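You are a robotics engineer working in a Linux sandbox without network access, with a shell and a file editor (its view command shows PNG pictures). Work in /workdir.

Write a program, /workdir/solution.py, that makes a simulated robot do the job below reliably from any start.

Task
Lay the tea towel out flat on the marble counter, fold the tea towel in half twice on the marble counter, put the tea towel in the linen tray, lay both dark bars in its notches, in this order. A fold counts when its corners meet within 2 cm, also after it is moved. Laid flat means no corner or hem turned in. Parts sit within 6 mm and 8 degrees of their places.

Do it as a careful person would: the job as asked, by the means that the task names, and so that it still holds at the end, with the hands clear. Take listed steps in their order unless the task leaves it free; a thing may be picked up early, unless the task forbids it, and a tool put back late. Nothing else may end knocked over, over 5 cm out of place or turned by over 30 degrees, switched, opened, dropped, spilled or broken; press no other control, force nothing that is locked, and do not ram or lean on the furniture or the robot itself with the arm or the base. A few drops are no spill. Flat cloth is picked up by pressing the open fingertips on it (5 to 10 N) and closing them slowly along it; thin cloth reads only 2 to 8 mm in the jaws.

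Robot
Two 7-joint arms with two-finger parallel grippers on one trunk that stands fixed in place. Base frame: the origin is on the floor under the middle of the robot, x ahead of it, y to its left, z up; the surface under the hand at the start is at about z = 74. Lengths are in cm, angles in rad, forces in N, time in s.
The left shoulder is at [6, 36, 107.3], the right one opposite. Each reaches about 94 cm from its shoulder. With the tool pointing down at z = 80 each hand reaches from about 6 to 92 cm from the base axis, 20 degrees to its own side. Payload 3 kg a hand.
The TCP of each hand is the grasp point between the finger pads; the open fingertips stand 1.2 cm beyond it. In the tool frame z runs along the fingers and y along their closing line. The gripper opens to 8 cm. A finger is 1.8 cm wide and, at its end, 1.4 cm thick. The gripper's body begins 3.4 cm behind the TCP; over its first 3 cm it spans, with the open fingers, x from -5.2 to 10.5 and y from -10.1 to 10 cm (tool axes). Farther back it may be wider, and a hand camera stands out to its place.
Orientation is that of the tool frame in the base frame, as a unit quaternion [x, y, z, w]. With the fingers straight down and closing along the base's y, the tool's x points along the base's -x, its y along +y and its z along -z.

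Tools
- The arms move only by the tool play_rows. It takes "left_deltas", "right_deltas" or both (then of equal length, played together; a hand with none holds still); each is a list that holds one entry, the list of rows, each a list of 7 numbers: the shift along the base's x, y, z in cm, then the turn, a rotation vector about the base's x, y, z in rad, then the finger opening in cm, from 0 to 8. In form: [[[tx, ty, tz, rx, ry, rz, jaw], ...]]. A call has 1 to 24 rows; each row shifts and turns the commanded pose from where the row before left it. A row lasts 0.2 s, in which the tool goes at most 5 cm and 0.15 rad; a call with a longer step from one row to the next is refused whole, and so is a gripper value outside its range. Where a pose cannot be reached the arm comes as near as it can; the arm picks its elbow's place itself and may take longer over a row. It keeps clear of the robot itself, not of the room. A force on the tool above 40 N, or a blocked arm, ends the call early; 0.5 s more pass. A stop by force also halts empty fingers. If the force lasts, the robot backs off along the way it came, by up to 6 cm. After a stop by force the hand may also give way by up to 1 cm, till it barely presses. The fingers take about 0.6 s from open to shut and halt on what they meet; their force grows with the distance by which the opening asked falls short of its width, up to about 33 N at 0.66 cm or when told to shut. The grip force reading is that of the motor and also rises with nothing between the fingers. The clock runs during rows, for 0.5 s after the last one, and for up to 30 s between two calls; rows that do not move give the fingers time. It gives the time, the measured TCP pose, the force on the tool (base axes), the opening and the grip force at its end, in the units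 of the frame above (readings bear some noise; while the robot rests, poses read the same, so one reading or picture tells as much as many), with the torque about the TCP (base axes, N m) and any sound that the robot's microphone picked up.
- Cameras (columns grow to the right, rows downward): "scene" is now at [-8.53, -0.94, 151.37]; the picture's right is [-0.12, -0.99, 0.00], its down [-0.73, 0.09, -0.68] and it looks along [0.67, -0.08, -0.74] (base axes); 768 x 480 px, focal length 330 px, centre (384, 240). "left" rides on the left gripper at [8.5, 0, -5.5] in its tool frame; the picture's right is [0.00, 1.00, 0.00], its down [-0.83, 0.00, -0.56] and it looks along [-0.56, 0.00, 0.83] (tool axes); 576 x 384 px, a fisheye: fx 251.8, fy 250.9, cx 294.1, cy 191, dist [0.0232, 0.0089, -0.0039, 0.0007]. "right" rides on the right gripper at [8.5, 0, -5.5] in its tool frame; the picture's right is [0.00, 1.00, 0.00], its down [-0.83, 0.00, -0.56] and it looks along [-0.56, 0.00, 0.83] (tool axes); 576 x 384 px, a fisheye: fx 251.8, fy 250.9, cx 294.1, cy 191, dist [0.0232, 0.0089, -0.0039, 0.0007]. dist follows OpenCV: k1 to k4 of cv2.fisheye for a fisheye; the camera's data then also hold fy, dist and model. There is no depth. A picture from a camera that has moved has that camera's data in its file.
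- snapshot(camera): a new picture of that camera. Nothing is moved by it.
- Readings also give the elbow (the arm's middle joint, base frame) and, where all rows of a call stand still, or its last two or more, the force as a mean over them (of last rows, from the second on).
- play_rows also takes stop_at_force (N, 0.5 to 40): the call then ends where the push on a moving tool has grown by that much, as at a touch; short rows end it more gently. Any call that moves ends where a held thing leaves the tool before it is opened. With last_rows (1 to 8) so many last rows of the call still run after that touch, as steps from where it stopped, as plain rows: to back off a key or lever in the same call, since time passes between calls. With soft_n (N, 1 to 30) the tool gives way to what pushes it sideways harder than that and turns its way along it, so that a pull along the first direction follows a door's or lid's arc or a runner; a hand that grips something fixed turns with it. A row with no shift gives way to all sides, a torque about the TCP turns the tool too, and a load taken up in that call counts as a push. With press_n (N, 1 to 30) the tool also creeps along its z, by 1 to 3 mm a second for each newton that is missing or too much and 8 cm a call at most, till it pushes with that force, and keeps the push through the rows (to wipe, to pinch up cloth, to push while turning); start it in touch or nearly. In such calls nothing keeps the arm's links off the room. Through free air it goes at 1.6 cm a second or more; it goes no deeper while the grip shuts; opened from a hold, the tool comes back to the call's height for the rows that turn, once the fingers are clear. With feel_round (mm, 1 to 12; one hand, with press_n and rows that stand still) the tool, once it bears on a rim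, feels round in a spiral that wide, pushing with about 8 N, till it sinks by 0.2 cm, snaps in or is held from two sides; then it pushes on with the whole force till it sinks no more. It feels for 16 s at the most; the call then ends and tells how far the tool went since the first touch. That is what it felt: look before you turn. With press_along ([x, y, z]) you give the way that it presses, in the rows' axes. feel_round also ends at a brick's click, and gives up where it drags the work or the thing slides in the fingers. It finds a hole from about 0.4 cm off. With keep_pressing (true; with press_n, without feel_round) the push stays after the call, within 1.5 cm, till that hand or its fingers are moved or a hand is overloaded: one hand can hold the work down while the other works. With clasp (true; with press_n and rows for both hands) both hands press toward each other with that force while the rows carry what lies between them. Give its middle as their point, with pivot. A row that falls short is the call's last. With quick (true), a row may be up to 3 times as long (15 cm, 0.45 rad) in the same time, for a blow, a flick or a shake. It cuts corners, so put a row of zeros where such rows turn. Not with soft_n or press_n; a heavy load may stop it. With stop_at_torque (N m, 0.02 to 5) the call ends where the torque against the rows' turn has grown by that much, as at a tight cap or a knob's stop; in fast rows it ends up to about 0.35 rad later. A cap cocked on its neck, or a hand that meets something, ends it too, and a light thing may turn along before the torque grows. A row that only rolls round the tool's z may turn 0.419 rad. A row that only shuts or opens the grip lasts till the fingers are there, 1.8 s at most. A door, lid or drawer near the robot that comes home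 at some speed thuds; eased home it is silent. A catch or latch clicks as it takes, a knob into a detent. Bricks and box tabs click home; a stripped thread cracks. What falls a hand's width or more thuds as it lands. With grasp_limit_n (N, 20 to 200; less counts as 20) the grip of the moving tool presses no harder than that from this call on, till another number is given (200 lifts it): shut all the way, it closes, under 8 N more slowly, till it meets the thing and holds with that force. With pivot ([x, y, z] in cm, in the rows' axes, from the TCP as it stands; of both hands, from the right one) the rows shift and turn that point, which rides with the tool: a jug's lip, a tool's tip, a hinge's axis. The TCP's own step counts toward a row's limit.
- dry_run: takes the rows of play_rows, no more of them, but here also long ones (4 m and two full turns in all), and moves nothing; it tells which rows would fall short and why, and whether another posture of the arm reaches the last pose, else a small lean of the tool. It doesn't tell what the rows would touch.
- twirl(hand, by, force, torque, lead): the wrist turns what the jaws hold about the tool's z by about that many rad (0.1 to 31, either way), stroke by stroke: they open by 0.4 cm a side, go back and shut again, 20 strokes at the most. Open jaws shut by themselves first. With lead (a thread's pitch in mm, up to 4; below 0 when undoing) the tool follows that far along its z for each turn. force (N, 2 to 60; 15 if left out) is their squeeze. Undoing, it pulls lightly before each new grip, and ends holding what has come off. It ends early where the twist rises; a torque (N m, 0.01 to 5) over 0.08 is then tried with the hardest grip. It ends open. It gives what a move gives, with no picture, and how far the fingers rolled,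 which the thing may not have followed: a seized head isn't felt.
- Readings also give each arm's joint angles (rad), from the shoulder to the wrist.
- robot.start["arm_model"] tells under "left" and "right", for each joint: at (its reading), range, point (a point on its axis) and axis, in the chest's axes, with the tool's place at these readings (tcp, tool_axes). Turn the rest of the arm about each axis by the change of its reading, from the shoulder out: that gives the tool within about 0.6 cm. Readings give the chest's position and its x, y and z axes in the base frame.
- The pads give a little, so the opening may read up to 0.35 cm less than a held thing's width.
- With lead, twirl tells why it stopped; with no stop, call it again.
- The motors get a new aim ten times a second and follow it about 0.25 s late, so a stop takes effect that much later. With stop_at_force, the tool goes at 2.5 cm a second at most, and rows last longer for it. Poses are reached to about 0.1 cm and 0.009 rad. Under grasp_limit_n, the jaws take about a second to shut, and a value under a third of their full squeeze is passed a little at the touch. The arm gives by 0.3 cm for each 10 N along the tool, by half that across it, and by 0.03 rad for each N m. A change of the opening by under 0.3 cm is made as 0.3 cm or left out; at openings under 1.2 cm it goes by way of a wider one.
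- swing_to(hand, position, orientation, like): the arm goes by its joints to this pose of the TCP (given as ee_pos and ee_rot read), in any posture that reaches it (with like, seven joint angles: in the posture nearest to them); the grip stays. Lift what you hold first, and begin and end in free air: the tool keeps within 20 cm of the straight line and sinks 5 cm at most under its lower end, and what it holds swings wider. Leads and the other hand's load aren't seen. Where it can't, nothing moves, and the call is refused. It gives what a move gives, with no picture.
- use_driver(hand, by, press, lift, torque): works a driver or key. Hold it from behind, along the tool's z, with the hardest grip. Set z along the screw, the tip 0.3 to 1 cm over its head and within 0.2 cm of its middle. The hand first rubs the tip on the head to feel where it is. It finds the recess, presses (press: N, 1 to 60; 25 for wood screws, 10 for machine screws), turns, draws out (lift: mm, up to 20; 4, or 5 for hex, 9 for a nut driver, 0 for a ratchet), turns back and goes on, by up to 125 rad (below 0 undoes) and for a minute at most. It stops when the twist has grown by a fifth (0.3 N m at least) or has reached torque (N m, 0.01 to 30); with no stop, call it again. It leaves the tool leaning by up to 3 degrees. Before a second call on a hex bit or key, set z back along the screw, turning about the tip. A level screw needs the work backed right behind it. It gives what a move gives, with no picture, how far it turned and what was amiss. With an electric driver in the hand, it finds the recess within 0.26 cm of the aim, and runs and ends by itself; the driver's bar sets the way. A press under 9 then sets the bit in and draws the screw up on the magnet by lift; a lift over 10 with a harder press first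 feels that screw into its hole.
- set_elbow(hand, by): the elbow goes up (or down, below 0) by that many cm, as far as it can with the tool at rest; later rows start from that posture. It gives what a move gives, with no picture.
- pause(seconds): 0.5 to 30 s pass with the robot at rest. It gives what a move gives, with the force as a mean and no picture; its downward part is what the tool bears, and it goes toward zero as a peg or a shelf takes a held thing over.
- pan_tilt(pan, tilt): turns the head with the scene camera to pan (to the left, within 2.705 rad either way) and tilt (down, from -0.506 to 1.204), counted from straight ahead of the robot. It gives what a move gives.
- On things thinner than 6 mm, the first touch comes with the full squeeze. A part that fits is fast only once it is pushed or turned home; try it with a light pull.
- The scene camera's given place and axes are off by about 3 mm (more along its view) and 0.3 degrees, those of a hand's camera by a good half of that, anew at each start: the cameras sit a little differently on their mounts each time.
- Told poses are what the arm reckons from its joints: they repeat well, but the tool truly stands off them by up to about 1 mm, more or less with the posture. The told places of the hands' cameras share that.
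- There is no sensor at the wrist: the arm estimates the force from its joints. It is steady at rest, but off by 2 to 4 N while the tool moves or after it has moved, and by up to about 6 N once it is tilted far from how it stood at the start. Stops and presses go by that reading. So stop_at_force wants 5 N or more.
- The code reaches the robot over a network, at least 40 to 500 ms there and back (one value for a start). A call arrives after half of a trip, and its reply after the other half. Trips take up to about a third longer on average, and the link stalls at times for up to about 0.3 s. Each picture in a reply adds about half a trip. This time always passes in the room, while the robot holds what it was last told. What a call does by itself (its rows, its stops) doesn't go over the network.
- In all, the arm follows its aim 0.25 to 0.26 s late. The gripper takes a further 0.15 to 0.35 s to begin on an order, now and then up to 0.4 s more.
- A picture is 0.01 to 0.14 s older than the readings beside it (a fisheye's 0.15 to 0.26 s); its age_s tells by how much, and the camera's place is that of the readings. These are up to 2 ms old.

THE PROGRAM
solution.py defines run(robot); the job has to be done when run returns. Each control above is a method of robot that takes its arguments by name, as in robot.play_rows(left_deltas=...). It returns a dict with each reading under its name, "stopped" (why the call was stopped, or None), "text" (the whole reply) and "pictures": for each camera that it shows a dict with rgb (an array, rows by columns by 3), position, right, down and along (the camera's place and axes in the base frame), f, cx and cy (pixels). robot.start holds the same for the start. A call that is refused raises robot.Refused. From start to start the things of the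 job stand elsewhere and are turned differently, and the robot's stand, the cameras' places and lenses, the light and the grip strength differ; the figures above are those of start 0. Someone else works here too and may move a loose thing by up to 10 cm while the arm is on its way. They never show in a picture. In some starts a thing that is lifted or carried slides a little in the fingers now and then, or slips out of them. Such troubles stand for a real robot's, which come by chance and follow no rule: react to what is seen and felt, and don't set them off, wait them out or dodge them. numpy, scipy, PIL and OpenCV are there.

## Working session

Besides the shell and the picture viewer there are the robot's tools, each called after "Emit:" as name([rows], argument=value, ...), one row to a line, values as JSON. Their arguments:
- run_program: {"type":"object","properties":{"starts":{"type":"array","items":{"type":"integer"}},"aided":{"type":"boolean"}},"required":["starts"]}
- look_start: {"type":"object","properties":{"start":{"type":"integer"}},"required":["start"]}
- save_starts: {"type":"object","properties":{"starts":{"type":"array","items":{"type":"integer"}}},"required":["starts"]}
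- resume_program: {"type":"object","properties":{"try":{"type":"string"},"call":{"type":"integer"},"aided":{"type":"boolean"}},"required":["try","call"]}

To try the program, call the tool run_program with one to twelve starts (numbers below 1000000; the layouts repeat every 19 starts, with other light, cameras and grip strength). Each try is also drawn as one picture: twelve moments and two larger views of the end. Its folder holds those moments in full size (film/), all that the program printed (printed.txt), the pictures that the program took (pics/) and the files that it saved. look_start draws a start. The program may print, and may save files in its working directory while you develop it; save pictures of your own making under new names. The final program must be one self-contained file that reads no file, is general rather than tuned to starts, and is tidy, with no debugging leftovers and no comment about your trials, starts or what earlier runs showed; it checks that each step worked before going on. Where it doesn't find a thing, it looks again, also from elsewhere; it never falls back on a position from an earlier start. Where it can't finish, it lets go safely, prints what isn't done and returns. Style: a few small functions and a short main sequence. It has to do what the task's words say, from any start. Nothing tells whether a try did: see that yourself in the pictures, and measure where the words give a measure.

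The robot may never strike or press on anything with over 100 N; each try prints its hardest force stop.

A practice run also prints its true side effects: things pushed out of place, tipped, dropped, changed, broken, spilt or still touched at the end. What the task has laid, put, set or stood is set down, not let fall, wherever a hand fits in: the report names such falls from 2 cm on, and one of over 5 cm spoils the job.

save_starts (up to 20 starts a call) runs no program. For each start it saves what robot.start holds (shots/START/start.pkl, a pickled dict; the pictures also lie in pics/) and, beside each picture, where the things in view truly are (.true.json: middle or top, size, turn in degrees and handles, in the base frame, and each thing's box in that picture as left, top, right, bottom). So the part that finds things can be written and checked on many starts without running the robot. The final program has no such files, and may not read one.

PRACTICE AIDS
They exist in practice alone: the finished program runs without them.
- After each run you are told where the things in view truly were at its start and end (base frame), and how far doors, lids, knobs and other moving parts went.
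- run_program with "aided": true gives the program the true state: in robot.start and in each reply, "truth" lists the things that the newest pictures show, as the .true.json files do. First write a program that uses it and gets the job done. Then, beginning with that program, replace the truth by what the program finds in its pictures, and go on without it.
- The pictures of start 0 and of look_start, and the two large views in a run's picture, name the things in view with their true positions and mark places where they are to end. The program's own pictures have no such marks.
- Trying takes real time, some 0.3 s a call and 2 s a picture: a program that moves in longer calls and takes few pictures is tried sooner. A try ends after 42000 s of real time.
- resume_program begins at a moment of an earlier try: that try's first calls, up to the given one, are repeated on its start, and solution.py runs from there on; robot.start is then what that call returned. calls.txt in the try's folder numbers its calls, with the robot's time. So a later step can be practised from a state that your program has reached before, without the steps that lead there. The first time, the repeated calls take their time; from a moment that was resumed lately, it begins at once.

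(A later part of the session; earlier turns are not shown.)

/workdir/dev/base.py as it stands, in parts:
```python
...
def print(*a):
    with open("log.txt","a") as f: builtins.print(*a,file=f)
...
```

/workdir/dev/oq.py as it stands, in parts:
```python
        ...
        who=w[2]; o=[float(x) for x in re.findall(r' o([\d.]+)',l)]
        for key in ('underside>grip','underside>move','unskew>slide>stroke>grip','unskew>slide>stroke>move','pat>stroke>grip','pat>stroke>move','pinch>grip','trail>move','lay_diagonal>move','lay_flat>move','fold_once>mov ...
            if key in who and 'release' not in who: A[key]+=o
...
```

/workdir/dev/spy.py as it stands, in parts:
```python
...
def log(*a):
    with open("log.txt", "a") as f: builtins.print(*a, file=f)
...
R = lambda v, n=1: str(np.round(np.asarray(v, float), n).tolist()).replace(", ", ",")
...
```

```bash
cd /workdir; f(){ awk -v a=$2 -v b=$3 '/^[0-9]/{n=$1} n>=a&&n<=b' runs/096_start$1/log.txt | sed 's/ J[lr]\[[^]]*\]//g; s/iron>//; s/stroke_hem>/h>/; s/slide>stroke>/s>/' | grep -v "^      [YB]" | cut -c1-${4:-170}; }; f 1008 117 204 | grep "press\|^      T\|STOP\|\*\*\|in_order" ; echo; f 1014 240 260 | grep "press\|^      T\|STOP\|\*\*"; echo; f 1016 230 284 | grep "press\|STOP\|\*\*\|lay_diag\|put_down"
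```

```text
   in_order [[36.1,39.2],[36.1,-6.0],[70.9,-7.0],[70.9,38.2]] sides [45.2,34.8,45.1,34.8]
121 [280] h>press R[38.5,4.3,75.4] F[1,-2,15] o5.01
      T [[70.6,-7.0,74.1],[70.8,38.4,74.1],[35.6,39.0,74.1],[35.5,-5.4,74.1]] 1.0 74.9
      T [[70.5,-7.0,74.1],[70.8,38.4,74.1],[35.6,39.0,74.1],[35.5,-5.3,74.1]] 1.0 75.0
126 [290] h>s>press L[38.7,39.8,75.6] F[0,-3,2] o0.0
      T [[70.3,-6.5,74.1],[70.9,38.5,74.1],[35.7,39.8,74.1],[35.6,-5.2,74.1]] 0.98 74.9
      T [[70.3,-6.5,74.1],[70.8,38.5,74.1],[35.6,39.4,74.1],[35.6,-5.2,74.1]] 0.99 74.9
      T [[70.3,-6.5,74.1],[70.8,38.5,74.1],[35.6,39.3,74.1],[35.6,-5.2,74.1]] 0.99 75.0
132 [302] h>s>press L[36.3,40.0,75.6] F[2,-2,3] o0.0
      T [[70.3,-6.5,74.1],[70.8,38.5,74.1],[35.5,40.1,74.1],[35.6,-5.2,74.1]] 0.99 74.9
      T [[70.3,-6.5,74.1],[70.8,38.5,74.1],[35.4,39.7,74.1],[35.6,-5.2,74.1]] 0.98 74.9
      T [[70.3,-6.5,74.1],[70.8,38.5,74.1],[35.3,39.7,74.1],[35.5,-5.2,74.1]] 0.98 75.0
138 [311] h>press L[38.5,28.8,75.5] F[1,-1,2] o0.0
      T [[70.3,-6.5,74.1],[70.8,38.5,74.1],[35.4,39.7,74.1],[35.5,-5.2,74.1]] 0.98 75.0
143 [320] h>s>press R[38.5,-7.0,75.5] F[-1,3,3] o0.0
      T [[70.7,-9.2,74.1],[66.3,36.1,74.1],[34.2,33.1,70.8],[35.6,-11.4,74.1]] 0.97 75.0
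      T [[70.7,-9.2,74.1],[66.3,36.1,74.1],[34.2,33.0,70.8],[35.7,-11.4,74.1]] 0.97 74.9
149 [331] h>s>press R[35.8,-7.1,75.6] F[0,2,3] o0.0
      T [[71.1,-9.5,74.1],[59.7,34.3,74.1],[35.1,25.7,65.3],[37.0,-17.3,74.1]] 0.91 75.0
      T [[71.1,-9.5,74.1],[59.7,34.3,74.1],[35.2,25.7,65.3],[37.0,-17.3,74.1]] 0.91 75.0
156 [344] s>press L[37.7,30.4,75.6] F[1,0,3] o8.01 R[38.3,2.2,75.4] F[3,0,10] o8.01
      T [[64.7,-9.3,74.1],[52.6,34.5,74.1],[35.5,25.2,58.4],[35.3,-17.0,70.2]] 0.73 74.7
      T [[64.6,-9.3,74.1],[52.6,34.5,74.1],[35.5,25.4,58.3],[35.2,-17.1,70.1]] 0.73 74.7
161 [355] h>press R[61.2,3.4,75.4] F[-4,-2,16] o8.01
      T [[64.7,-9.2,74.1],[52.6,34.5,74.1],[35.4,25.3,58.3],[35.1,-17.1,70.2]] 0.73 74.7
      T [[64.7,-9.2,74.1],[52.6,34.5,74.1],[35.5,25.3,58.3],[35.1,-17.0,70.2]] 0.73 74.7
      T [[64.8,-9.2,74.1],[52.6,34.5,74.1],[35.5,25.3,58.3],[35.1,-17.0,70.2]] 0.73 74.7
166 [366] h>s>press L[60.4,39.0,75.3] F[0,-2,0] o0.0
172 [376] h>s>press L[63.0,38.9,75.2] F[0,-4,3] o0.0
      T [[64.7,-9.1,74.1],[52.6,34.5,74.1],[35.4,25.4,58.3],[35.1,-17.1,70.2]] 0.73 74.7
178 [384] h>press L[60.8,27.7,75.2] F[-2,-1,8] o0.0
183 [394] h>s>press R[60.1,-7.6,75.4] F[-1,2,4] o0.0
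      T [[64.6,-11.2,74.1],[53.3,33.1,74.1],[35.5,24.5,58.8],[34.8,-17.6,69.6]] 0.73 74.7
      T [[64.1,-11.0,74.1],[53.3,33.1,74.1],[35.4,24.8,58.7],[34.9,-17.8,69.3]] 0.73 74.7
      T [[64.1,-11.0,74.1],[53.3,33.1,74.1],[35.5,24.8,58.7],[34.9,-17.8,69.3]] 0.73 74.7
189 [404] h>s>press R[62.6,-7.7,75.4] F[0,2,4] o0.0
      T [[63.4,-14.5,74.1],[55.0,30.3,74.1],[35.3,23.8,60.0],[34.6,-18.7,68.2]] 0.73 74.7
      T [[63.1,-14.4,74.1],[55.0,30.3,74.1],[35.2,24.1,59.9],[34.7,-19.0,67.9]] 0.72 74.7
      T [[63.1,-14.4,74.1],[55.0,30.3,74.1],[35.4,24.0,59.9],[34.7,-19.0,67.9]] 0.72 74.7
196 [418] s>press L[62.1,29.9,75.3] F[-3,0,12] o8.01 R[62.1,1.6,75.4] F[-4,1,10] o8.01
      T [[69.4,-14.6,74.1],[61.9,30.4,74.1],[34.8,24.4,66.9],[34.6,-18.5,73.8]] 0.91 74.8
      T [[69.4,-14.5,74.1],[61.9,30.4,74.1],[34.6,24.5,66.8],[34.6,-18.5,73.8]] 0.91 74.8
      T [[69.4,-14.5,74.1],[61.9,30.4,74.1],[34.7,24.5,66.8],[34.6,-18.5,73.8]] 0.91 74.8
   in_order [[35.9,26.0],[35.9,-18.6],[69.5,-14.1],[61.7,30.5]] sides [44.5,33.9,45.2,26.2]

      T [[49.1,21.8,74.1],[59.1,-21.5,75.6],[30.4,-30.1,69.9],[28.9,13.6,58.9]] 0.74 75.6
245 [539] h>s>press R[58.1,-15.3,75.4] F[-2,1,2] o0.0
      T [[54.8,15.6,74.1],[57.4,-28.9,75.6],[30.6,-30.9,67.2],[29.1,13.2,63.7]] 0.78 75.6
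      T [[54.8,15.5,74.1],[57.4,-28.7,75.6],[30.7,-31.2,67.2],[29.2,13.2,63.6]] 0.77 75.6
      T [[54.8,15.5,74.1],[57.4,-28.7,75.6],[30.7,-31.2,67.2],[29.1,13.2,63.6]] 0.77 75.6
252 [549] s>press L[49.8,22.1,75.4] F[0,0,1] o8.01 R[50.2,-5.8,75.4] F[0,-1,2] o8.01 STOP stopped in row 7 (left hand): the force on the tool passed its limit a
      T [[55.2,15.7,74.1],[57.7,-28.7,75.6],[30.7,-30.8,67.2],[28.7,13.0,64.1]] 0.78 75.6
253 [550] s>press L[50.2,22.1,75.3] F[-6,-2,9] o7.98 R[50.6,-5.8,75.4] F[-4,-1,7] o8.01
      T [[55.4,15.9,74.1],[57.8,-28.7,75.6],[30.1,-30.7,67.2],[28.6,13.0,64.4]] 0.8 75.6
      T [[55.4,15.8,74.1],[57.8,-28.7,75.6],[30.3,-30.7,67.2],[28.7,13.2,64.4]] 0.79 75.6
      T [[55.4,15.8,74.1],[57.8,-28.7,75.6],[30.3,-30.7,67.2],[28.6,13.1,64.4]] 0.79 75.6

238 [522] spread>spread_by_corner><genexpr>>draw_in>s>press L[40.3,29.8,75.6] F[1,1,1] o0.0 STOP stopped in row 10 (left hand): the force on the tool passed its limit 
239 [523] spread>spread_by_corner><genexpr>>draw_in>s>press L[41.6,28.8,75.6] F[-4,4,21] o0.0
249 [544] spread>spread_by_corner>pinch_flap>pinch_tip>pinch>press L[39.1,32.0,75.4] F[2,-1,3] o1.26
253 [555] spread>spread_by_corner>pinch_flap>pinch_tip>pinch>press L[39.2,32.1,75.4] F[4,1,6] o1.19
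257 [573] spread>spread_by_corner>pinch_flap>pinch_tip>pinch>press L[39.3,32.0,75.4] F[3,2,6] o1.4
272 [612] spread>spread_by_corner>pinch_tail>pinch_tip>pinch>press R[50.1,13.4,75.5] F[-1,1,9] o1.29
275 [622] spread>spread_by_corner>lay_diagonal>move L[32.5,38.4,106.0] F[2,-1,-2] o0.24 R[32.6,5.6,106.0] F[2,3,-1] o0.35
276 [626] spread>spread_by_corner>lay_diagonal>feel L[32.5,45.7,105.9] F[1,-1,-1] o0.24 R[32.5,-1.5,106.0] F[1,4,-2] o0.0 STOP stopped in row 16 (right hand): the held th
277 [631] spread>spread_by_corner>lay_diagonal>move L[58.9,44.6,84.1] F[1,-1,0] o0.24 R[58.7,-0.5,84.1] F[2,2,0] o0.0
278 [632] spread>spread_by_corner>lay_diagonal>release>grip>shift R[58.7,-0.5,84.1] F[2,2,-1] o3.99
279 [633] spread>spread_by_corner>lay_diagonal>release>rise>move R[58.8,-0.6,88.0] F[1,3,-2] o3.99
** Not done: the towel is not laid flat
282 [637] put_down>release>grip>shift L[58.9,44.5,88.0] F[0,0,0] o4.03 R[58.8,-0.7,87.9] F[0,3,0] o3.99
283 [638] put_down>release>rise>move L[58.9,44.5,88.0] F[0,0,0] o4.03 R[58.8,-0.6,88.0] F[0,2,0] o3.99
284 [641] put_down>move L[45.5,44.0,104.1] F[2,0,-1] o4.03 R[45.5,-25.9,104.0] F[0,2,0] o3.99
```

```bash
cd /workdir; cat > dev/irz.py <<'E'
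import sys,glob,re,numpy as np
for d in sorted(glob.glob(f'runs/{int(sys.argv[1]):03d}_start*')):
    order=None; T=None; out=[]; prev=''
    for l in open(d+'/log.txt'):
        w=l.split()
        if l.startswith('      T '): T=np.array(eval(w[1]))
        if l[0].isdigit():
            if 'iron' in l and order is None:
                A,B=T[:,0].argsort()[:2],T[:,0].argsort()[2:]
                nl,nr=A[np.argsort(-T[A,1])]; fl,fr=B[np.argsort(-T[B,1])]; order=[nl,nr,fl,fr]; out.append('0 '+' '.join('%.1f'%z for z in T[order,2]-74))
            if order is not None and 'stroke>rise' in prev:
                out.append(('h' if 'stroke_hem' in prev else 'U' if 'unskew' in prev else 'S')+('L' if ' L[' in prev else '')+('R' if ' R[' in prev else '')+' '+' '.join('%.1f'%z if z>0 else '-' for z in T[order,2]-74))
            prev=l
    if out: print(d[5:],' | '.join(out))
E
python3 dev/irz.py 96; grep -h STOP runs/096*/log.txt | sed 's/.*STOP//; s/row [0-9]*//' | sort | uniq -c
```

```text
096_start1007 0 0.1 0.1 0.3 0.3 | hL 0.1 0.1 0.3 0.4 | hL 0.1 0.1 0.3 0.4 | hR 0.1 0.1 0.3 0.3 | hR 0.1 0.1 0.3 0.4 | SLR - - 0.3 0.4 | hL - - 0.4 0.4 | hL - - 0.3 0.5 | hR - - 0.4 0.1 | hR - - 0.4 0.1 | SLR 0.1 0.1 0.3 0.1 | ULR 0.1 0.1 0.4 0.1
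096_start1008 0 0.1 0.1 0.1 0.1 | hL 0.1 0.1 0.1 0.1 | hL 0.1 0.1 0.1 0.1 | hR - 0.1 0.1 0.1 | hR - 0.1 0.1 0.1 | SLR - - 0.1 0.1 | hL - - 0.1 0.1 | hL - - 0.1 0.1 | hR - - 0.1 0.1 | hR - - 0.1 0.1 | SLR - - 0.1 0.1
096_start1009 0 0.9 0.1 0.7 0.1 | hL 0.6 0.1 0.6 0.1 | hL 0.3 0.1 0.6 0.1 | hR 0.2 0.2 0.7 0.1 | hR 0.2 0.1 0.7 0.1 | SLR - - 0.7 0.1 | hL - - 0.4 0.1 | hL - - 0.4 0.1 | hR - - 0.4 0.2 | hR - - 0.4 0.1 | SLR 0.1 0.1 0.5 0.1
096_start1013 0 0.2 2.3 1.0 0.4 | hL 0.1 2.3 1.0 0.4 | hL 0.1 2.2 1.0 0.4 | hR 0.1 2.2 1.0 0.4 | hR 0.1 1.5 1.0 0.4 | SLR - - 1.0 0.4 | hL - - 1.0 0.3 | hL - - 0.9 0.4 | hR - - 0.9 0.5 | hR - - 0.9 0.4 | SLR 0.1 1.6 0.9 0.4 | SLR - - 0.9 0.5 | SLR 0.1 1.6 0.9 0.5 | ULR 0.1 1.4 0.9 0.4
096_start1014 0 0.9 0.1 0.1 1.6 | hL 0.9 0.1 0.1 1.6 | hL 0.9 0.1 0.1 1.6 | hR 0.9 0.1 0.1 1.6 | hR - 0.1 0.1 1.6 | SLR - - 0.1 1.6 | hL - - 0.1 1.6 | hL - - 0.1 1.6 | hR - - 0.1 1.6 | hR - - 0.1 1.6 | SLR - - 0.1 1.6
096_start1016 0 -0.5 0.1 0.3 0.1 | hL - 0.1 0.3 0.1 | hL - 0.1 0.3 0.1 | hR - - 0.3 0.1 | hR - 0.1 0.3 0.1 | SLR - - 0.3 0.1 | hL - - 0.3 0.1 | hL - - 0.3 0.1 | hR - - 0.3 0.1 | hR - - 0.3 0.1 | SLR - 0.1 0.3 0.1 | SL - 0.1 0.3 0.1
096_start1017 0 0.1 0.2 0.1 0.1 | hL 0.1 0.3 0.1 0.1 | hL 0.1 0.2 0.1 0.1 | hR 0.1 0.2 0.1 0.1 | hR 0.1 0.2 0.1 0.1 | SLR - - 0.1 0.1 | hL - - 0.2 0.1 | hL - - 0.1 0.1 | hR - - 0.1 0.1 | hR - - 0.1 0.1 | SLR 0.1 0.4 0.1 0.1 | ULR 0.1 0.4 0.1 0.1
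096_start1019 0 0.3 0.1 0.3 0.5 | hL 0.1 0.1 0.3 0.4 | hL 0.1 0.1 0.3 0.4 | hR 0.1 0.1 0.3 0.4 | hR 0.1 0.1 0.3 0.4 | SLR - - 0.3 0.4 | hL - - 0.4 0.4 | hL - - 0.4 0.4 | hR - - 0.5 0.4 | hR - - 0.5 0.3 | SLR 0.1 0.1 0.5 0.3 | SLR - - 0.5 0.3 | SLR 0.1 0.1 0.5 0.3 | SLR - - 0.5 0.3 | SLR 0.1 0.1 0.5 0.3
096_start1020 0 0.5 0.1 1.7 0.4 | hL 0.4 0.1 1.7 0.4 | hL 0.7 0.1 1.7 0.5 | hR 0.7 0.1 1.7 0.4 | hR 0.6 0.1 1.7 0.4 | SLR - - 1.7 0.4 | hL - - 1.8 0.2 | hL - - 1.3 0.1 | hR - - 1.3 0.1 | hR - - 1.3 0.2 | SLR 0.6 0.1 1.3 0.1 | ULR 0.5 0.1 1.3 0.2
096_start1024 0 0.1 0.1 1.5 0.1 | hL 0.1 0.1 1.4 0.2 | hL 0.1 0.1 1.4 0.1 | hR 0.1 0.1 1.5 0.1 | hR 0.1 0.1 1.5 0.1 | SLR - - 1.5 0.1 | hL - - 1.4 0.3 | hL - - 1.1 0.4 | hR - - 1.1 0.2 | hR - - 1.1 0.1 | SLR - 0.1 1.1 0.2 | ULR 0.1 0.1 1.3 0.1
      6  stopped in  (left hand): the force on the tool changed by as muc
      3  stopped in  (left hand): the force on the tool changed by as much
      2  stopped in  (left hand): the force on the tool passed its limit 
      1  stopped in  (left hand): the force on the tool passed its limit a
      1  stopped in  (left hand): the held thing left the tool; the comma
      8  stopped in  (right hand): the force on the tool changed by as mu
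      2  stopped in  (right hand): the force on the tool changed by as muc
      9  stopped in  (right hand): the held thing left the tool; the comm
```

```bash
cd /workdir; for d in runs/096*; do grep -B4 -A12 "held thing" $d/log.txt | grep -v "^      [YB]" | sed 's/ J[lr]\[[^]]*\]//g; s/spread_by_corner>//; s/spread>//; s/ F\[[^]]*\]//g' | awk -v s=${d#*start} '/held thing/{print s, prev; print s, substr($0,1,130); n=0; on=1; next} /^[0-9]/{prev=substr($0,1,110)} /^      T/{T=$2} on&&/overview/{print "    ->",T; on=0}'; done; grep -B12 "prep the towel" runs/096_start1019/log.txt | grep -v "^      [YB]" | sed 's/ J[lr]\[[^]]*\]//g' | cut -c1-150
```

```text
1007 57 [143] pinch_tail>pinch_tip>pinch>touch_down>feel R[53.4,1.9,76.2] o5.4
1007 58 [149] pinch_tail>pinch_tip>pinch>press R[53.7,1.9,75.6] o1.42 STOP stopped in row 11 (right hand): the held thing left the tool
1013 57 [129] pinch_tail>pinch_tip>pinch>touch_down>feel R[50.1,7.7,76.4] o5.44
1013 58 [133] pinch_tail>pinch_tip>pinch>press R[50.3,7.8,75.6] o1.15 STOP stopped in row 11 (right hand): the held thing left the tool
1013 61 [139] lay_diagonal>move L[37.6,22.6,106.0] o0.4 R[37.5,-9.0,106.0] o0.29
1013 62 [144] lay_diagonal>feel L[37.5,32.1,106.0] o0.0 R[37.6,-18.8,106.0] o0.29 STOP stopped in row 20 (left hand): the held thing le
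    -> [[67.4,-23.0,74.1],[37.6,-18.8,68.2],[39.4,-11.7,61.7],[58.6,-16.4,74.1]]
1014 25 [47] pinch_tail>pinch_tip>pinch>touch_down>feel R[40.7,13.5,76.2] o5.39
1014 26 [51] pinch_tail>pinch_tip>pinch>press R[40.9,13.6,75.7] o1.26 STOP stopped in row 11 (right hand): the held thing left the tool
1014 56 [127] pinch_tail>pinch_tip>pinch>touch_down>feel R[47.8,-0.1,76.2] o5.42
1014 57 [131] pinch_tail>pinch_tip>pinch>press R[47.9,0.0,75.5] o1.19 STOP stopped in row 11 (right hand): the held thing left the tool
1014 84 [192] pinch_tail>pinch_tip>pinch>touch_down>feel R[50.8,3.8,76.3] o5.42
1014 85 [195] pinch_tail>pinch_tip>pinch>press R[50.8,4.0,75.5] o1.23 STOP stopped in row 11 (right hand): the held thing left the tool
1016 275 [622] lay_diagonal>move L[32.5,38.4,106.0] o0.24 R[32.6,5.6,106.0] o0.35
1016 276 [626] lay_diagonal>feel L[32.5,45.7,105.9] o0.24 R[32.5,-1.5,106.0] o0.0 STOP stopped in row 16 (right hand): the held thing l
1017 62 [144] pinch_tail>pinch_tip>pinch>touch_down>feel R[55.5,14.3,76.2] o5.43
1017 63 [148] pinch_tail>pinch_tip>pinch>press R[55.5,14.5,75.6] o1.25 STOP stopped in row 11 (right hand): the held thing left the too
1019 29 [62] lay_diagonal>move L[37.8,35.7,105.9] o0.32 R[37.9,8.1,105.9] o0.46
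1019 30 [68] lay_diagonal>feel L[37.7,47.1,105.9] o0.28 R[37.8,-2.8,106.1] o0.0 STOP stopped in row 24 (right hand): the held thing lef
    -> [[76.2,47.7,74.3],[37.5,53.3,70.3],[39.4,44.2,55.9],[43.1,40.9,74.1]]
1024 30 [63] pinch_tail>pinch_tip>pinch>touch_down>feel R[53.3,8.5,76.3] o5.43
1024 31 [67] pinch_tail>pinch_tip>pinch>press R[53.4,8.6,75.8] o1.34 STOP stopped in row 11 (right hand): the held thing left the tool;
43 [103] pinch_flap>pinch_tip>pinch>grip>shift L[44.3,38.8,75.6] F[1,0,12] o0.64
      T [[74.9,45.4,74.3],[36.8,50.5,69.5],[37.9,40.9,56.9],[44.2,39.9,74.0]] 0.24 77.0
44 [109] pinch_tail>trail>move L[53.7,-8.1,135.6] F[0,-1,-2] o0.35 R[50.8,-26.0,104.0] F[1,0,0] o4.0
      T [[57.5,-5.2,105.1],[50.1,-9.6,119.0],[57.9,-12.9,113.9],[54.6,-10.1,125.6]] 0.1 136.2
45 [110] pinch_tail>trail>rest
      T [[58.5,-4.6,105.2],[50.6,-9.6,118.9],[58.3,-14.3,114.0],[54.9,-9.9,125.5]] 0.1 136.2
46 [116] pinch_tail>trail>move L[53.7,46.0,101.0] F[0,-1,0] o0.35
      T [[56.6,47.9,74.1],[49.6,46.6,84.5],[57.9,41.8,78.7],[53.9,45.2,90.9]] 0.1 101.8
47 [119] pinch_tail>view>move R[51.8,3.9,102.0] F[0,1,1] o1.5
      T [[56.5,48.0,74.1],[49.4,46.7,84.5],[57.7,41.3,78.7],[53.8,45.2,90.9]] 0.1 101.8
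48 [0] pinch_tail>view>see_cloth>look right
      T [[56.5,48.0,74.1],[49.5,46.7,84.5],[57.7,41.4,78.6],[53.8,45.2,90.9]] 0.1 101.8
** prep the towel does not show
```

```bash
cd /workdir; cat > dev/zq2.py <<'E'
import sys,glob,re,numpy as np
for run in sys.argv[1:]:
  for d in sorted(glob.glob(f'runs/{int(run):03d}_start*')):
    order=None; T=None; out={}; prev=''; T0=None
    f=lambda z:' '.join('%.1f'%v for v in z)
    for l in open(d+'/log.txt'):
        w=l.split()
        if l.startswith('      T '): T=np.array(eval(w[1]))
        if l[0].isdigit():
            if 'lay_flat>release>rise' in prev: T0=T
            if order is not None and 'slide_to_edge' in l and 'pack' not in out: out['pack']=f(T[order,2]-74)
            prev=l
        if l.startswith('   flat'):
            S=np.array(eval(w[1])); order=[int(np.linalg.norm(T-s,axis=1).argmin()) for s in S]; out={'':''.join(w[2:]),'laid':f(T0[order,2]-74) if T0 is not None else '','flat':f(S[:,2]-74)}
        if l.startswith('   peek strip'): out['strip']=f(np.array(eval(w[2]))[:,2]-74)
        if l.startswith('   peek tray') and 'tray' not in out:
            out['tray']=f(np.array(eval(w[2]))[:,2]-74.8); print(d[14:],' | '.join(k+' '+v for k,v in out.items()))
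E
python3 dev/zq2.py 84 86 88
```

```text
361  (1,0) | laid 0.1 0.1 1.3 0.8 | flat 0.1 0.1 1.0 0.8 | strip 0.1 0.4 1.3 0.1 | pack 0.1 0.2 0.6 1.6 | tray 0.1 0.3 0.7 1.5
362  (1,1) | laid 0.1 0.1 0.1 1.2 | flat 0.1 0.1 0.1 1.2 | strip 0.1 0.1 0.2 0.1 | pack 0.1 0.1 1.1 1.6 | tray 0.1 0.2 1.3 1.4
364  (1,0) | laid 0.1 0.1 0.2 0.1 | flat 0.1 0.1 0.3 0.1 | strip 0.1 0.3 0.5 0.1 | pack 0.1 0.3 0.7 0.9 | tray 0.1 0.3 0.6 0.9
366  (1,0) | laid 0.3 0.1 0.6 0.2 | flat 0.3 0.1 0.7 0.2 | strip 0.1 0.2 0.9 0.1 | pack 0.1 0.3 0.4 0.9 | tray 0.1 0.3 0.8 1.2
367  (1,0) | laid 0.1 0.7 0.1 0.9 | flat 0.1 1.0 0.1 0.8 | strip 0.1 1.1 0.5 0.1 | pack 0.2 1.0 1.2 2.2 | tray 0.1 1.0 1.1 1.9
370  (1,0) | laid 0.1 -1.6 -1.7 0.7 | flat 0.1 -2.2 -0.8 0.7 | strip 0.1 0.5 0.2 0.1 | pack 0.1 0.3 0.5 0.9 | tray 0.1 0.3 0.8 1.3
371  (1,1) | laid 0.1 0.1 0.4 0.5 | flat 0.1 0.1 0.3 0.7 | strip 0.3 0.4 0.7 0.3 | pack 0.1 0.3 0.9 1.5 | tray 0.1 0.2 0.9 1.2
374  (1,1) | laid 0.1 0.1 0.1 0.6 | flat 0.1 0.1 0.1 0.8 | strip 0.1 0.2 0.2 0.1 | pack 0.1 0.2 0.8 1.3 | tray 0.1 0.1 0.9 1.2
375  (1,0) | laid 0.1 0.1 1.4 0.2 | flat 0.1 0.1 1.1 0.1 | strip 0.1 0.3 1.3 0.1 | pack 0.1 0.3 0.3 1.6 | tray 0.1 0.3 0.4 1.5
376  (1,0) | laid 0.9 0.1 0.1 0.1 | flat 0.8 0.1 0.1 0.1 | strip 0.1 0.1 0.2 0.1 | pack 0.1 0.2 0.8 1.0 | tray 0.1 0.3 1.0 1.2
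393  (1,0) | laid 0.1 0.2 1.4 0.3 | flat 0.1 0.2 1.2 0.3 | strip 0.1 0.3 1.3 0.1 | pack 0.1 0.2 0.5 1.3 | tray 0.1 0.2 0.6 1.4
400  (1,0) | laid 0.1 0.1 0.7 1.1 | flat 0.1 0.1 0.7 1.0 | strip 0.1 0.3 0.8 0.1 | pack 0.1 0.3 0.9 2.0 | tray 0.1 0.3 0.9 2.0
406  (1,1) | laid 0.1 0.2 0.4 0.8 | flat 0.4 0.3 0.1 0.8 | strip 0.4 0.6 0.3 0.1 | pack 0.2 0.3 1.2 1.9 | tray 0.1 0.4 1.5 2.3
408  (1,0) | laid 0.1 -1.7 -2.6 0.7 | flat 0.1 -2.5 -1.2 0.7 | strip 0.1 0.4 0.1 0.1 | pack 0.1 0.3 0.5 1.3 | tray 0.1 0.3 0.8 1.5
412  (1,0) | laid 0.1 0.2 0.1 0.6 | flat 0.1 0.1 0.1 0.5 | strip 0.1 0.4 0.2 0.1 | pack 0.1 0.3 0.5 0.9 | tray 0.1 0.3 0.8 1.3
419  (1,0) | laid 0.1 0.3 0.1 0.1 | flat 0.1 0.4 0.1 0.1 | strip 0.1 0.5 0.2 0.1 | pack 0.1 0.5 1.5 1.8 | tray 0.1 0.5 0.9 1.2
425  (1,0) | laid 0.1 0.1 0.1 0.1 | flat 0.1 0.1 0.1 0.1 | strip 0.1 0.1 0.2 0.1 | pack 0.1 0.1 1.3 1.5 | tray 0.1 0.1 1.7 1.7
427  (1,0) | laid 0.1 -1.0 -1.3 0.2 | flat 0.1 -2.2 -0.1 0.2 | strip 0.1 0.2 0.3 0.1 | pack 0.1 0.2 1.5 1.7 | tray 0.1 0.3 0.8 1.2
438  (1,0) | laid 0.1 0.2 0.2 0.3 | flat 0.1 0.2 0.2 0.3 | strip 0.1 0.4 0.4 0.1 | pack 0.1 0.3 0.4 1.0 | tray 0.1 0.3 0.7 1.3
444  (1,0) | laid 0.2 0.2 0.2 0.1 | flat 0.2 0.2 0.1 0.1 | strip 0.1 0.4 0.2 0.1 | pack 0.1 0.3 0.8 1.1 | tray 0.1 0.3 1.0 1.3
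446  (1,1) | laid 0.1 -1.1 -1.1 0.1 | flat 0.1 -1.3 -0.5 0.1 | strip 0.1 0.3 0.3 0.1 | pack 0.1 0.2 1.3 1.7 | tray 0.1 0.1 2.0 2.3
446  (1,1) | laid 0.2 -1.4 -1.3 0.6 | flat 0.2 -1.4 -0.7 0.5 | strip 0.1 0.2 0.4 0.1 | pack 0.1 0.2 1.0 1.3 | tray 0.1 0.2 1.1 1.6
482  (0,0) | laid 1.3 1.0 0.1 0.3 | flat 1.3 0.8 0.1 0.3 | strip 0.1 1.2 0.3 0.1 | pack 0.1 0.9 1.6 2.4 | tray 0.1 0.2 1.9 2.3
494  (1,0) | laid 0.1 0.1 0.1 0.1 | flat 0.1 0.1 0.3 0.1 | strip 0.1 0.3 0.4 0.1 | pack 0.1 0.2 0.3 0.6 | tray 0.1 0.2 0.6 0.9
502  (1,0) | laid 0.6 0.4 0.4 0.1 | flat 0.7 0.6 0.4 0.1 | strip 0.1 0.6 0.5 0.1 | pack 0.1 0.3 0.5 1.0 | tray 0.1 0.6 0.9 1.3
503  (1,0) | laid 0.1 -0.8 -0.1 0.1 | flat 0.1 -2.7 0.1 0.1 | strip 0.1 0.3 0.3 0.1 | pack 0.1 0.3 0.5 1.0 | tray 0.1 0.3 0.7 1.1
505  (1,1) | laid 0.3 1.0 0.1 0.6 | flat 0.3 0.9 0.1 0.9 | strip 0.2 1.2 0.3 0.1 | pack 0.1 0.9 1.1 1.4 | tray 0.2 1.1 1.3 1.4
507  (1,0) | laid 0.1 0.1 1.1 0.6 | flat 0.1 0.1 1.1 0.6 | strip 0.1 0.3 1.3 0.1 | pack 0.1 0.2 0.4 1.2 | tray 0.1 0.3 0.6 1.3
509  (1,1) | laid 0.8 0.8 0.9 0.1 | flat 0.9 0.8 0.9 0.1 | strip 0.1 1.2 1.1 0.1 | pack 0.1 0.6 0.6 0.8 | tray 0.1 1.1 0.6 0.8
510  (1,0) | laid 0.1 1.0 1.3 0.1 | flat 0.1 0.8 1.2 0.1 | strip 0.5 1.0 1.3 0.1 | pack 0.3 0.5 0.1 0.8 | tray 0.4 0.6 0.2 1.1
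514  (0,0) | laid 1.5 0.6 1.2 0.9 | flat 1.6 0.2 1.3 0.8 | strip 0.1 0.4 1.7 0.1 | pack 0.1 0.3 0.2 0.9 | tray 0.1 0.2 0.3 1.4
520  (1,0) | laid 0.3 0.1 0.6 0.3 | flat 0.2 0.1 0.6 0.3 | strip 0.1 0.3 0.8 0.1 | pack 0.1 0.3 0.7 1.5 | tray 0.1 0.2 0.8 1.4
539  (1,0) | laid 0.1 0.1 0.5 0.1 | flat 0.1 0.1 0.6 0.1 | strip 0.1 0.3 0.7 0.2 | pack 0.1 0.3 0.6 1.0 | tray 0.1 0.2 0.3 1.0
```

```bash
cd /workdir && wc -l src/*.py && cat src/p0_head.py src/p3_move.py
```

```text
   63 src/p0_head.py
  334 src/p1_see.py
  158 src/p2_things.py
  204 src/p3_move.py
  370 src/p4_towel.py
  202 src/p5_fold.py
  142 src/p6_bars.py
 1473 total
"""Spread a tea towel, fold it twice, put it in the linen tray and lay two bars across it.

Lengths are in cm and angles in degrees, in the robot's base frame.
"""
from collections import namedtuple
from contextlib import suppress
from itertools import product, takewhile

import cv2
import numpy as np
from scipy import ndimage
from scipy.optimize import least_squares, minimize
from scipy.spatial.distance import pdist
from scipy.spatial.transform import Rotation

TOP = 74.0                      # height of the counter
TOUCH = 75.4                    # TCP height with the fingertips on cloth
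LONG, SHORT = 45.0, 35.0        # the towel's sides
STRIPE = 1.765                  # width of its stripes
PUSH, LIGHT = 10, 4             # N with which the fingertips bear on cloth to move it, and to stroke it
CLEAR = 0.10                    # the worst misfit of a corner that lies open
INSET = 1.7                     # a corner is pinched this far along its hem
SPAN = 41.2                     # between the hands when they hold a long hem taut
SKEW = (1.9, 0.0)               # of the spread towel, with which its layers come out even, for either face up
CREEP = 0.35                    # how far the upper layers creep inward when the folded towel is carried
DROP = 16.2                     # from a hand that holds the first fold to the hems
DIAGONAL = 38                   # angle between its diagonal and its long sides
TRAY = (28.0, 22.8)             # outer size of the tray
WALL = 11.0                     # how far its notched walls stand from its middle
RIM, END_WALL = 78.6, 77.3      # heights of its notched walls and of its end walls
NOTCH, NOTCH_FLOOR = 6.0, 77.3  # how far the notches lie from its middle, and their height
BAR = (24.4, 1.6)               # length and thickness of a bar
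GRIP_HEIGHT = 1.5               # of the TCP over a held bar's underside
TRIES, ROUNDS = 8, 28           # fresh starts with the towel, and rounds of looking and acting in a step
PATIENCE = 3000                 # seconds after which the towel is given up
NEAREST, FARTHEST = 38.0, 88.0  # the hands move freely only between these values of x
CRAMPED, REACH = 40.0, 76.0     # and pinch well only between these distances from their shoulders
HANDS = ("left", "right")
SIDE = {"left": 1, "right": -1}
SHOULDER = {"left": np.array([6, 36, 107.3]), "right": np.array([6, -36, 107.3])}
MID_YAW = {"left": -65, "right": 35}    # the middle of each wrist's turning range
POSTURE = [0, 0, 0, 2.3, 0, 1, 0]       # joint angles with the elbow up
DOWN = Rotation.from_quat([0, 1, 0, 0])


class Trouble(Exception):
    """A step did not work out."""


def unit(v):
    return np.asarray(v, float) / np.linalg.norm(v)


def way(angle):
    return np.array([np.cos(np.radians(angle)), np.sin(np.radians(angle))])


def heading(v):
    return np.degrees(np.arctan2(v[1], v[0]))


def left_of(v):
    return np.array([-v[1], v[0]])


# ---------------------------------------------------------------- moving

def pose(at, z, yaw, lean=0.0, pitch=0.0):
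    """A hand's pose: it faces the heading yaw; its fingers point down, but to the right by lean and ahead by pitch."""
    return np.array([at[0], at[1], z, yaw, lean, pitch], float)


def raised(spot, z):
    return pose(spot, z, *spot[3:])


def reach(hand, at):
    return np.linalg.norm(at[:2] - SHOULDER[hand][:2])


def wrist_turn(hand, yaw):
    """The heading as it lies within the hand's turning range."""
    return (yaw - MID_YAW[hand] + 180) % 360 - 180 + MID_YAW[hand]


Edge = namedtuple("Edge", "at along inward dip", defaults=[0.0])


def over(hand, edge, z):
    """The pose over a point of an edge, with the jaws across it and tilted down outside it by its dip."""
    return pose(edge.at, z, wrist_turn(hand, heading(edge.along)), -edge.dip * left_of(edge.along) @ edge.inward)


def orientation(hand, spot):
    """The tool's orientation for a pose, tipped outward where the arm is too short for it and inward where cramped."""
    out, angles = spot[:3] - SHOULDER[hand], np.arange(-40, 80) * 0.015
    turn = Rotation.from_euler("xyz", [-spot[4], -spot[5], spot[3]], degrees=True) * DOWN
    tips = Rotation.from_rotvec(np.outer(angles, unit([out[1], -out[0], 0]))) * turn
    fingers = tips.apply([0, 0, 1])
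    wrist = out - 20.7 * fingers
    along = (wrist * fingers).sum(1)
    stretch = np.hypot(along, np.linalg.norm(wrist - along[:, None] * fingers, axis=1) - 8.8)
    strain = np.abs(stretch - np.clip(stretch, 27, 70))
    return tips[int(np.argmin(strain + 0.5 * np.abs(angles)))]


class Arms:
    """Both arms and the cameras."""

    def __init__(self, robot):
        self.robot, self.state = robot, dict(robot.start)
        self.jaw = {hand: self.opening(hand) for hand in HANDS}
        self.white = {}

    def at(self, hand):
        return np.array(self.state[hand + "_ee_pos"], float)

    def turn(self, hand):
        return Rotation.from_quat(self.state[hand + "_ee_rot"])

    def here(self, hand, z=None):
        """The upright pose nearest to the hand's, at height z if that is given."""
        q = (self.turn(hand) * DOWN.inv()).as_quat()
        yaw = wrist_turn(hand, np.degrees(2 * np.arctan2(q[2], q[3])))
        return pose(self.at(hand), z or self.at(hand)[2], yaw)

    def aloft(self, hand, z):
        """The upright pose over the hand, at height z or more."""
        x, y, height, yaw = self.here(hand)[:4]
        return pose((max(x, NEAREST), y), max(z, height), yaw)

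    def opening(self, hand):
        return min(self.state[hand + "_opening"], 8.0)

    def holds(self, hand):
        return self.jaw[hand] == 0 and self.opening(hand) > 0.06

    def play(self, rows, **options):
        """Play rows for one or both hands and tell whether they were cut short."""
        for first in range(0, max(map(len, rows.values()), default=0), 24):
            deltas = {hand + "_deltas": [np.asarray(r[first:first + 24], float).tolist()] for hand, r in rows.items()}
            try:
                self.state.update(self.robot.play_rows(**deltas, **options))
            except self.robot.Refused as refusal:
                raise Trouble(f"a move was refused: {refusal}") from refusal
            if self.state["stopped"]:
                return True
        return False

    def leg(self, hand, start, turn, end, count):
        """The rows that take a hand from a pose, held at the given turn, to another."""
        extra = (turn * orientation(hand, start).inv()).as_rotvec()
        turns = Rotation.concatenate([Rotation.from_rotvec(extra * (1 - s)) * orientation(hand, start + (end - start) * s)
                                      for s in np.linspace(0, 1, count + 1)])
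        shift = np.tile((end - start)[:3] / count, (count, 1))
        return np.c_[shift, (turns[1:] * turns[:-1].inv()).as_rotvec(), np.full(count, self.jaw[hand])]

    def rows(self, paths, step):
        """The rows that take the hands through their lists of poses together."""
        rows, starts = {hand: [] for hand in paths}, {hand: (self.here(hand), self.turn(hand)) for hand in paths}
        for ends in zip(*paths.values()):
            count, excess = 1, 2
            while excess > 1 and count < 200:
                legs = {hand: self.leg(hand, *starts[hand], end, count) for hand, end in zip(paths, ends)}
                excess = max(np.linalg.norm(leg[:, :6].reshape(-1, 2, 3) / [[step], [0.145]], axis=2).max()
                             for leg in legs.values())
                count = int(np.ceil(count * excess))
            for hand, end in zip(paths, ends):
                rows[hand] += list(legs[hand])
                starts[hand] = end, orientation(hand, end)
        return rows

    def move(self, step=4.8, **paths):
        """Move the hands through their lists of poses, by at most step in a row."""
        laden = [hand for hand in paths if self.holds(hand)]
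        if self.play(self.rows(paths, step)):
            raise Trouble(self.state["stopped"].split(";")[0])
        for hand, path in paths.items():
            if np.linalg.norm(self.at(hand) - path[-1][:3]) > 1.5:
                raise Trouble(f"the {hand} hand did not get where it was sent")
            if hand in laden and not self.holds(hand):
                raise Trouble(f"the {hand} hand has lost what it held")

    def feel(self, force, **paths):
        """Move slowly and tell whether a push of that force ended the move."""
        return self.play(self.rows(paths, 0.5), stop_at_force=force)

    def shift(self, **ways):
        """Shift the hands as they are turned."""
        count = 1 + int(max(map(np.linalg.norm, ways.values())) / 2.5)
        self.play({hand: [[*np.divide(by, count), 0, 0, 0, self.jaw[hand]]] * count for hand, by in ways.items()})

    def grip(self, width, *hands):
        self.jaw.update(dict.fromkeys(hands, width))
        self.shift(**dict.fromkeys(hands, (0, 0, 0)))

    def press(self, force, **steps):
        """Bear down on what lies under the fingertips, then go on through rows while pressing.

        The push is lighter near the shoulder, where the arm is stiff and a sliding fingertip judders.
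        """
        if min(reach(hand, self.at(hand)) for hand in steps) < CRAMPED - 3:
            force = min(force, 6)
        steps = {hand: [[0] * 6 + [self.jaw[hand]]] * 4 + rows for hand, rows in steps.items()}
        for first in range(0, max(map(len, steps.values())), 24):
            self.play({hand: rows[first:first + 24] for hand, rows in steps.items()}, press_n=force)

    def touch_down(self, **spots):
        """Bring the hands to just over their poses, or to whatever the fingertips meet first."""
        self.move(**{hand: [raised(spot, max(self.at(hand)[2] - 4, 80.5)), raised(spot, 80.5)]
                     for hand, spot in spots.items()})
        self.feel(10, **{hand: [raised(spot, spot[2] + 0.8)] for hand, spot in spots.items()})

    def pinch(self, width, **edges):
        """Press the open fingertips on the cloth and close them along it, farther in if they catch nothing.

        One finger sweeps an edge inward against the other. Where an edge has no inward, both close alike.
        """
        widths, step = np.linspace(width, 1.4, round((width - 1.4) / 0.6) + 1, retstep=True)
        for beyond, dip in ((2, 0), (1.3, 2), (-0.3, 0)):
            self.jaw.update(dict.fromkeys(edges, width))
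            self.touch_down(**{hand: over(hand, Edge(at + (width / 2 - beyond) * inward, along, inward,
                                                     max(dip, least)), TOUCH)
                               for hand, (at, along, inward, least) in edges.items()})
            self.press(PUSH, **{hand: [[*edge.inward * -step / 2, 0, 0, 0, 0, w] for w in widths[1:]]
                                for hand, edge in edges.items()})
            self.grip(0, *edges)
            edges = {hand: edge for hand, edge in edges.items() if not self.holds(hand)}
            if not edges:
                return
        raise Trouble("the pinch caught no cloth")

    def rise(self, *hands, z=88):
        self.move(**{hand: [self.here(hand, max(81.5, self.at(hand)[2])), self.aloft(hand, z)] for hand in hands})

    def release(self, width, *hands):
        self.grip(width, *hands)
        self.rise(*hands)

    def stroke(self, force, width, **paths):
        """Press the fingertips on something at the first of some poses and slide it through the others."""
        self.grip(width, *paths)
        self.move(**{hand: [raised(path[0], 88)] for hand, path in paths.items()})
        self.touch_down(**{hand: path[0] for hand, path in paths.items()})
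        self.press(force, **self.rows({hand: [raised(spot, self.at(hand)[2]) for spot in path[1:]]
                                       for hand, path in paths.items()}, 0.6))
        self.rise(*paths)

    def untwist(self, hand):
        """Bring an arm whose joints have wandered back to its plain posture, with the hand where it is."""
        if abs(self.state[hand + "_joint angles"][2]) > 0.8:
            with suppress(self.robot.Refused):
                self.state.update(self.robot.swing_to(hand=hand, position=self.at(hand).tolist(), like=POSTURE,
                                                      orientation=self.turn(hand).as_quat().tolist()))

    def attempts(self, count):
        """Count attempts for as long as there is time for them."""
        return takewhile(lambda _: self.state["t"] < PATIENCE, range(count))

    def rest(self, seconds):
        self.state.update(self.robot.pause(seconds=seconds))

    def look(self, camera):
        pic = self.robot.snapshot(camera=camera)["pictures"][camera]
        if camera not in self.white:
            self.white[camera] = marble_white(pic["rgb"])
        return balanced(pic, self.white[camera])
```

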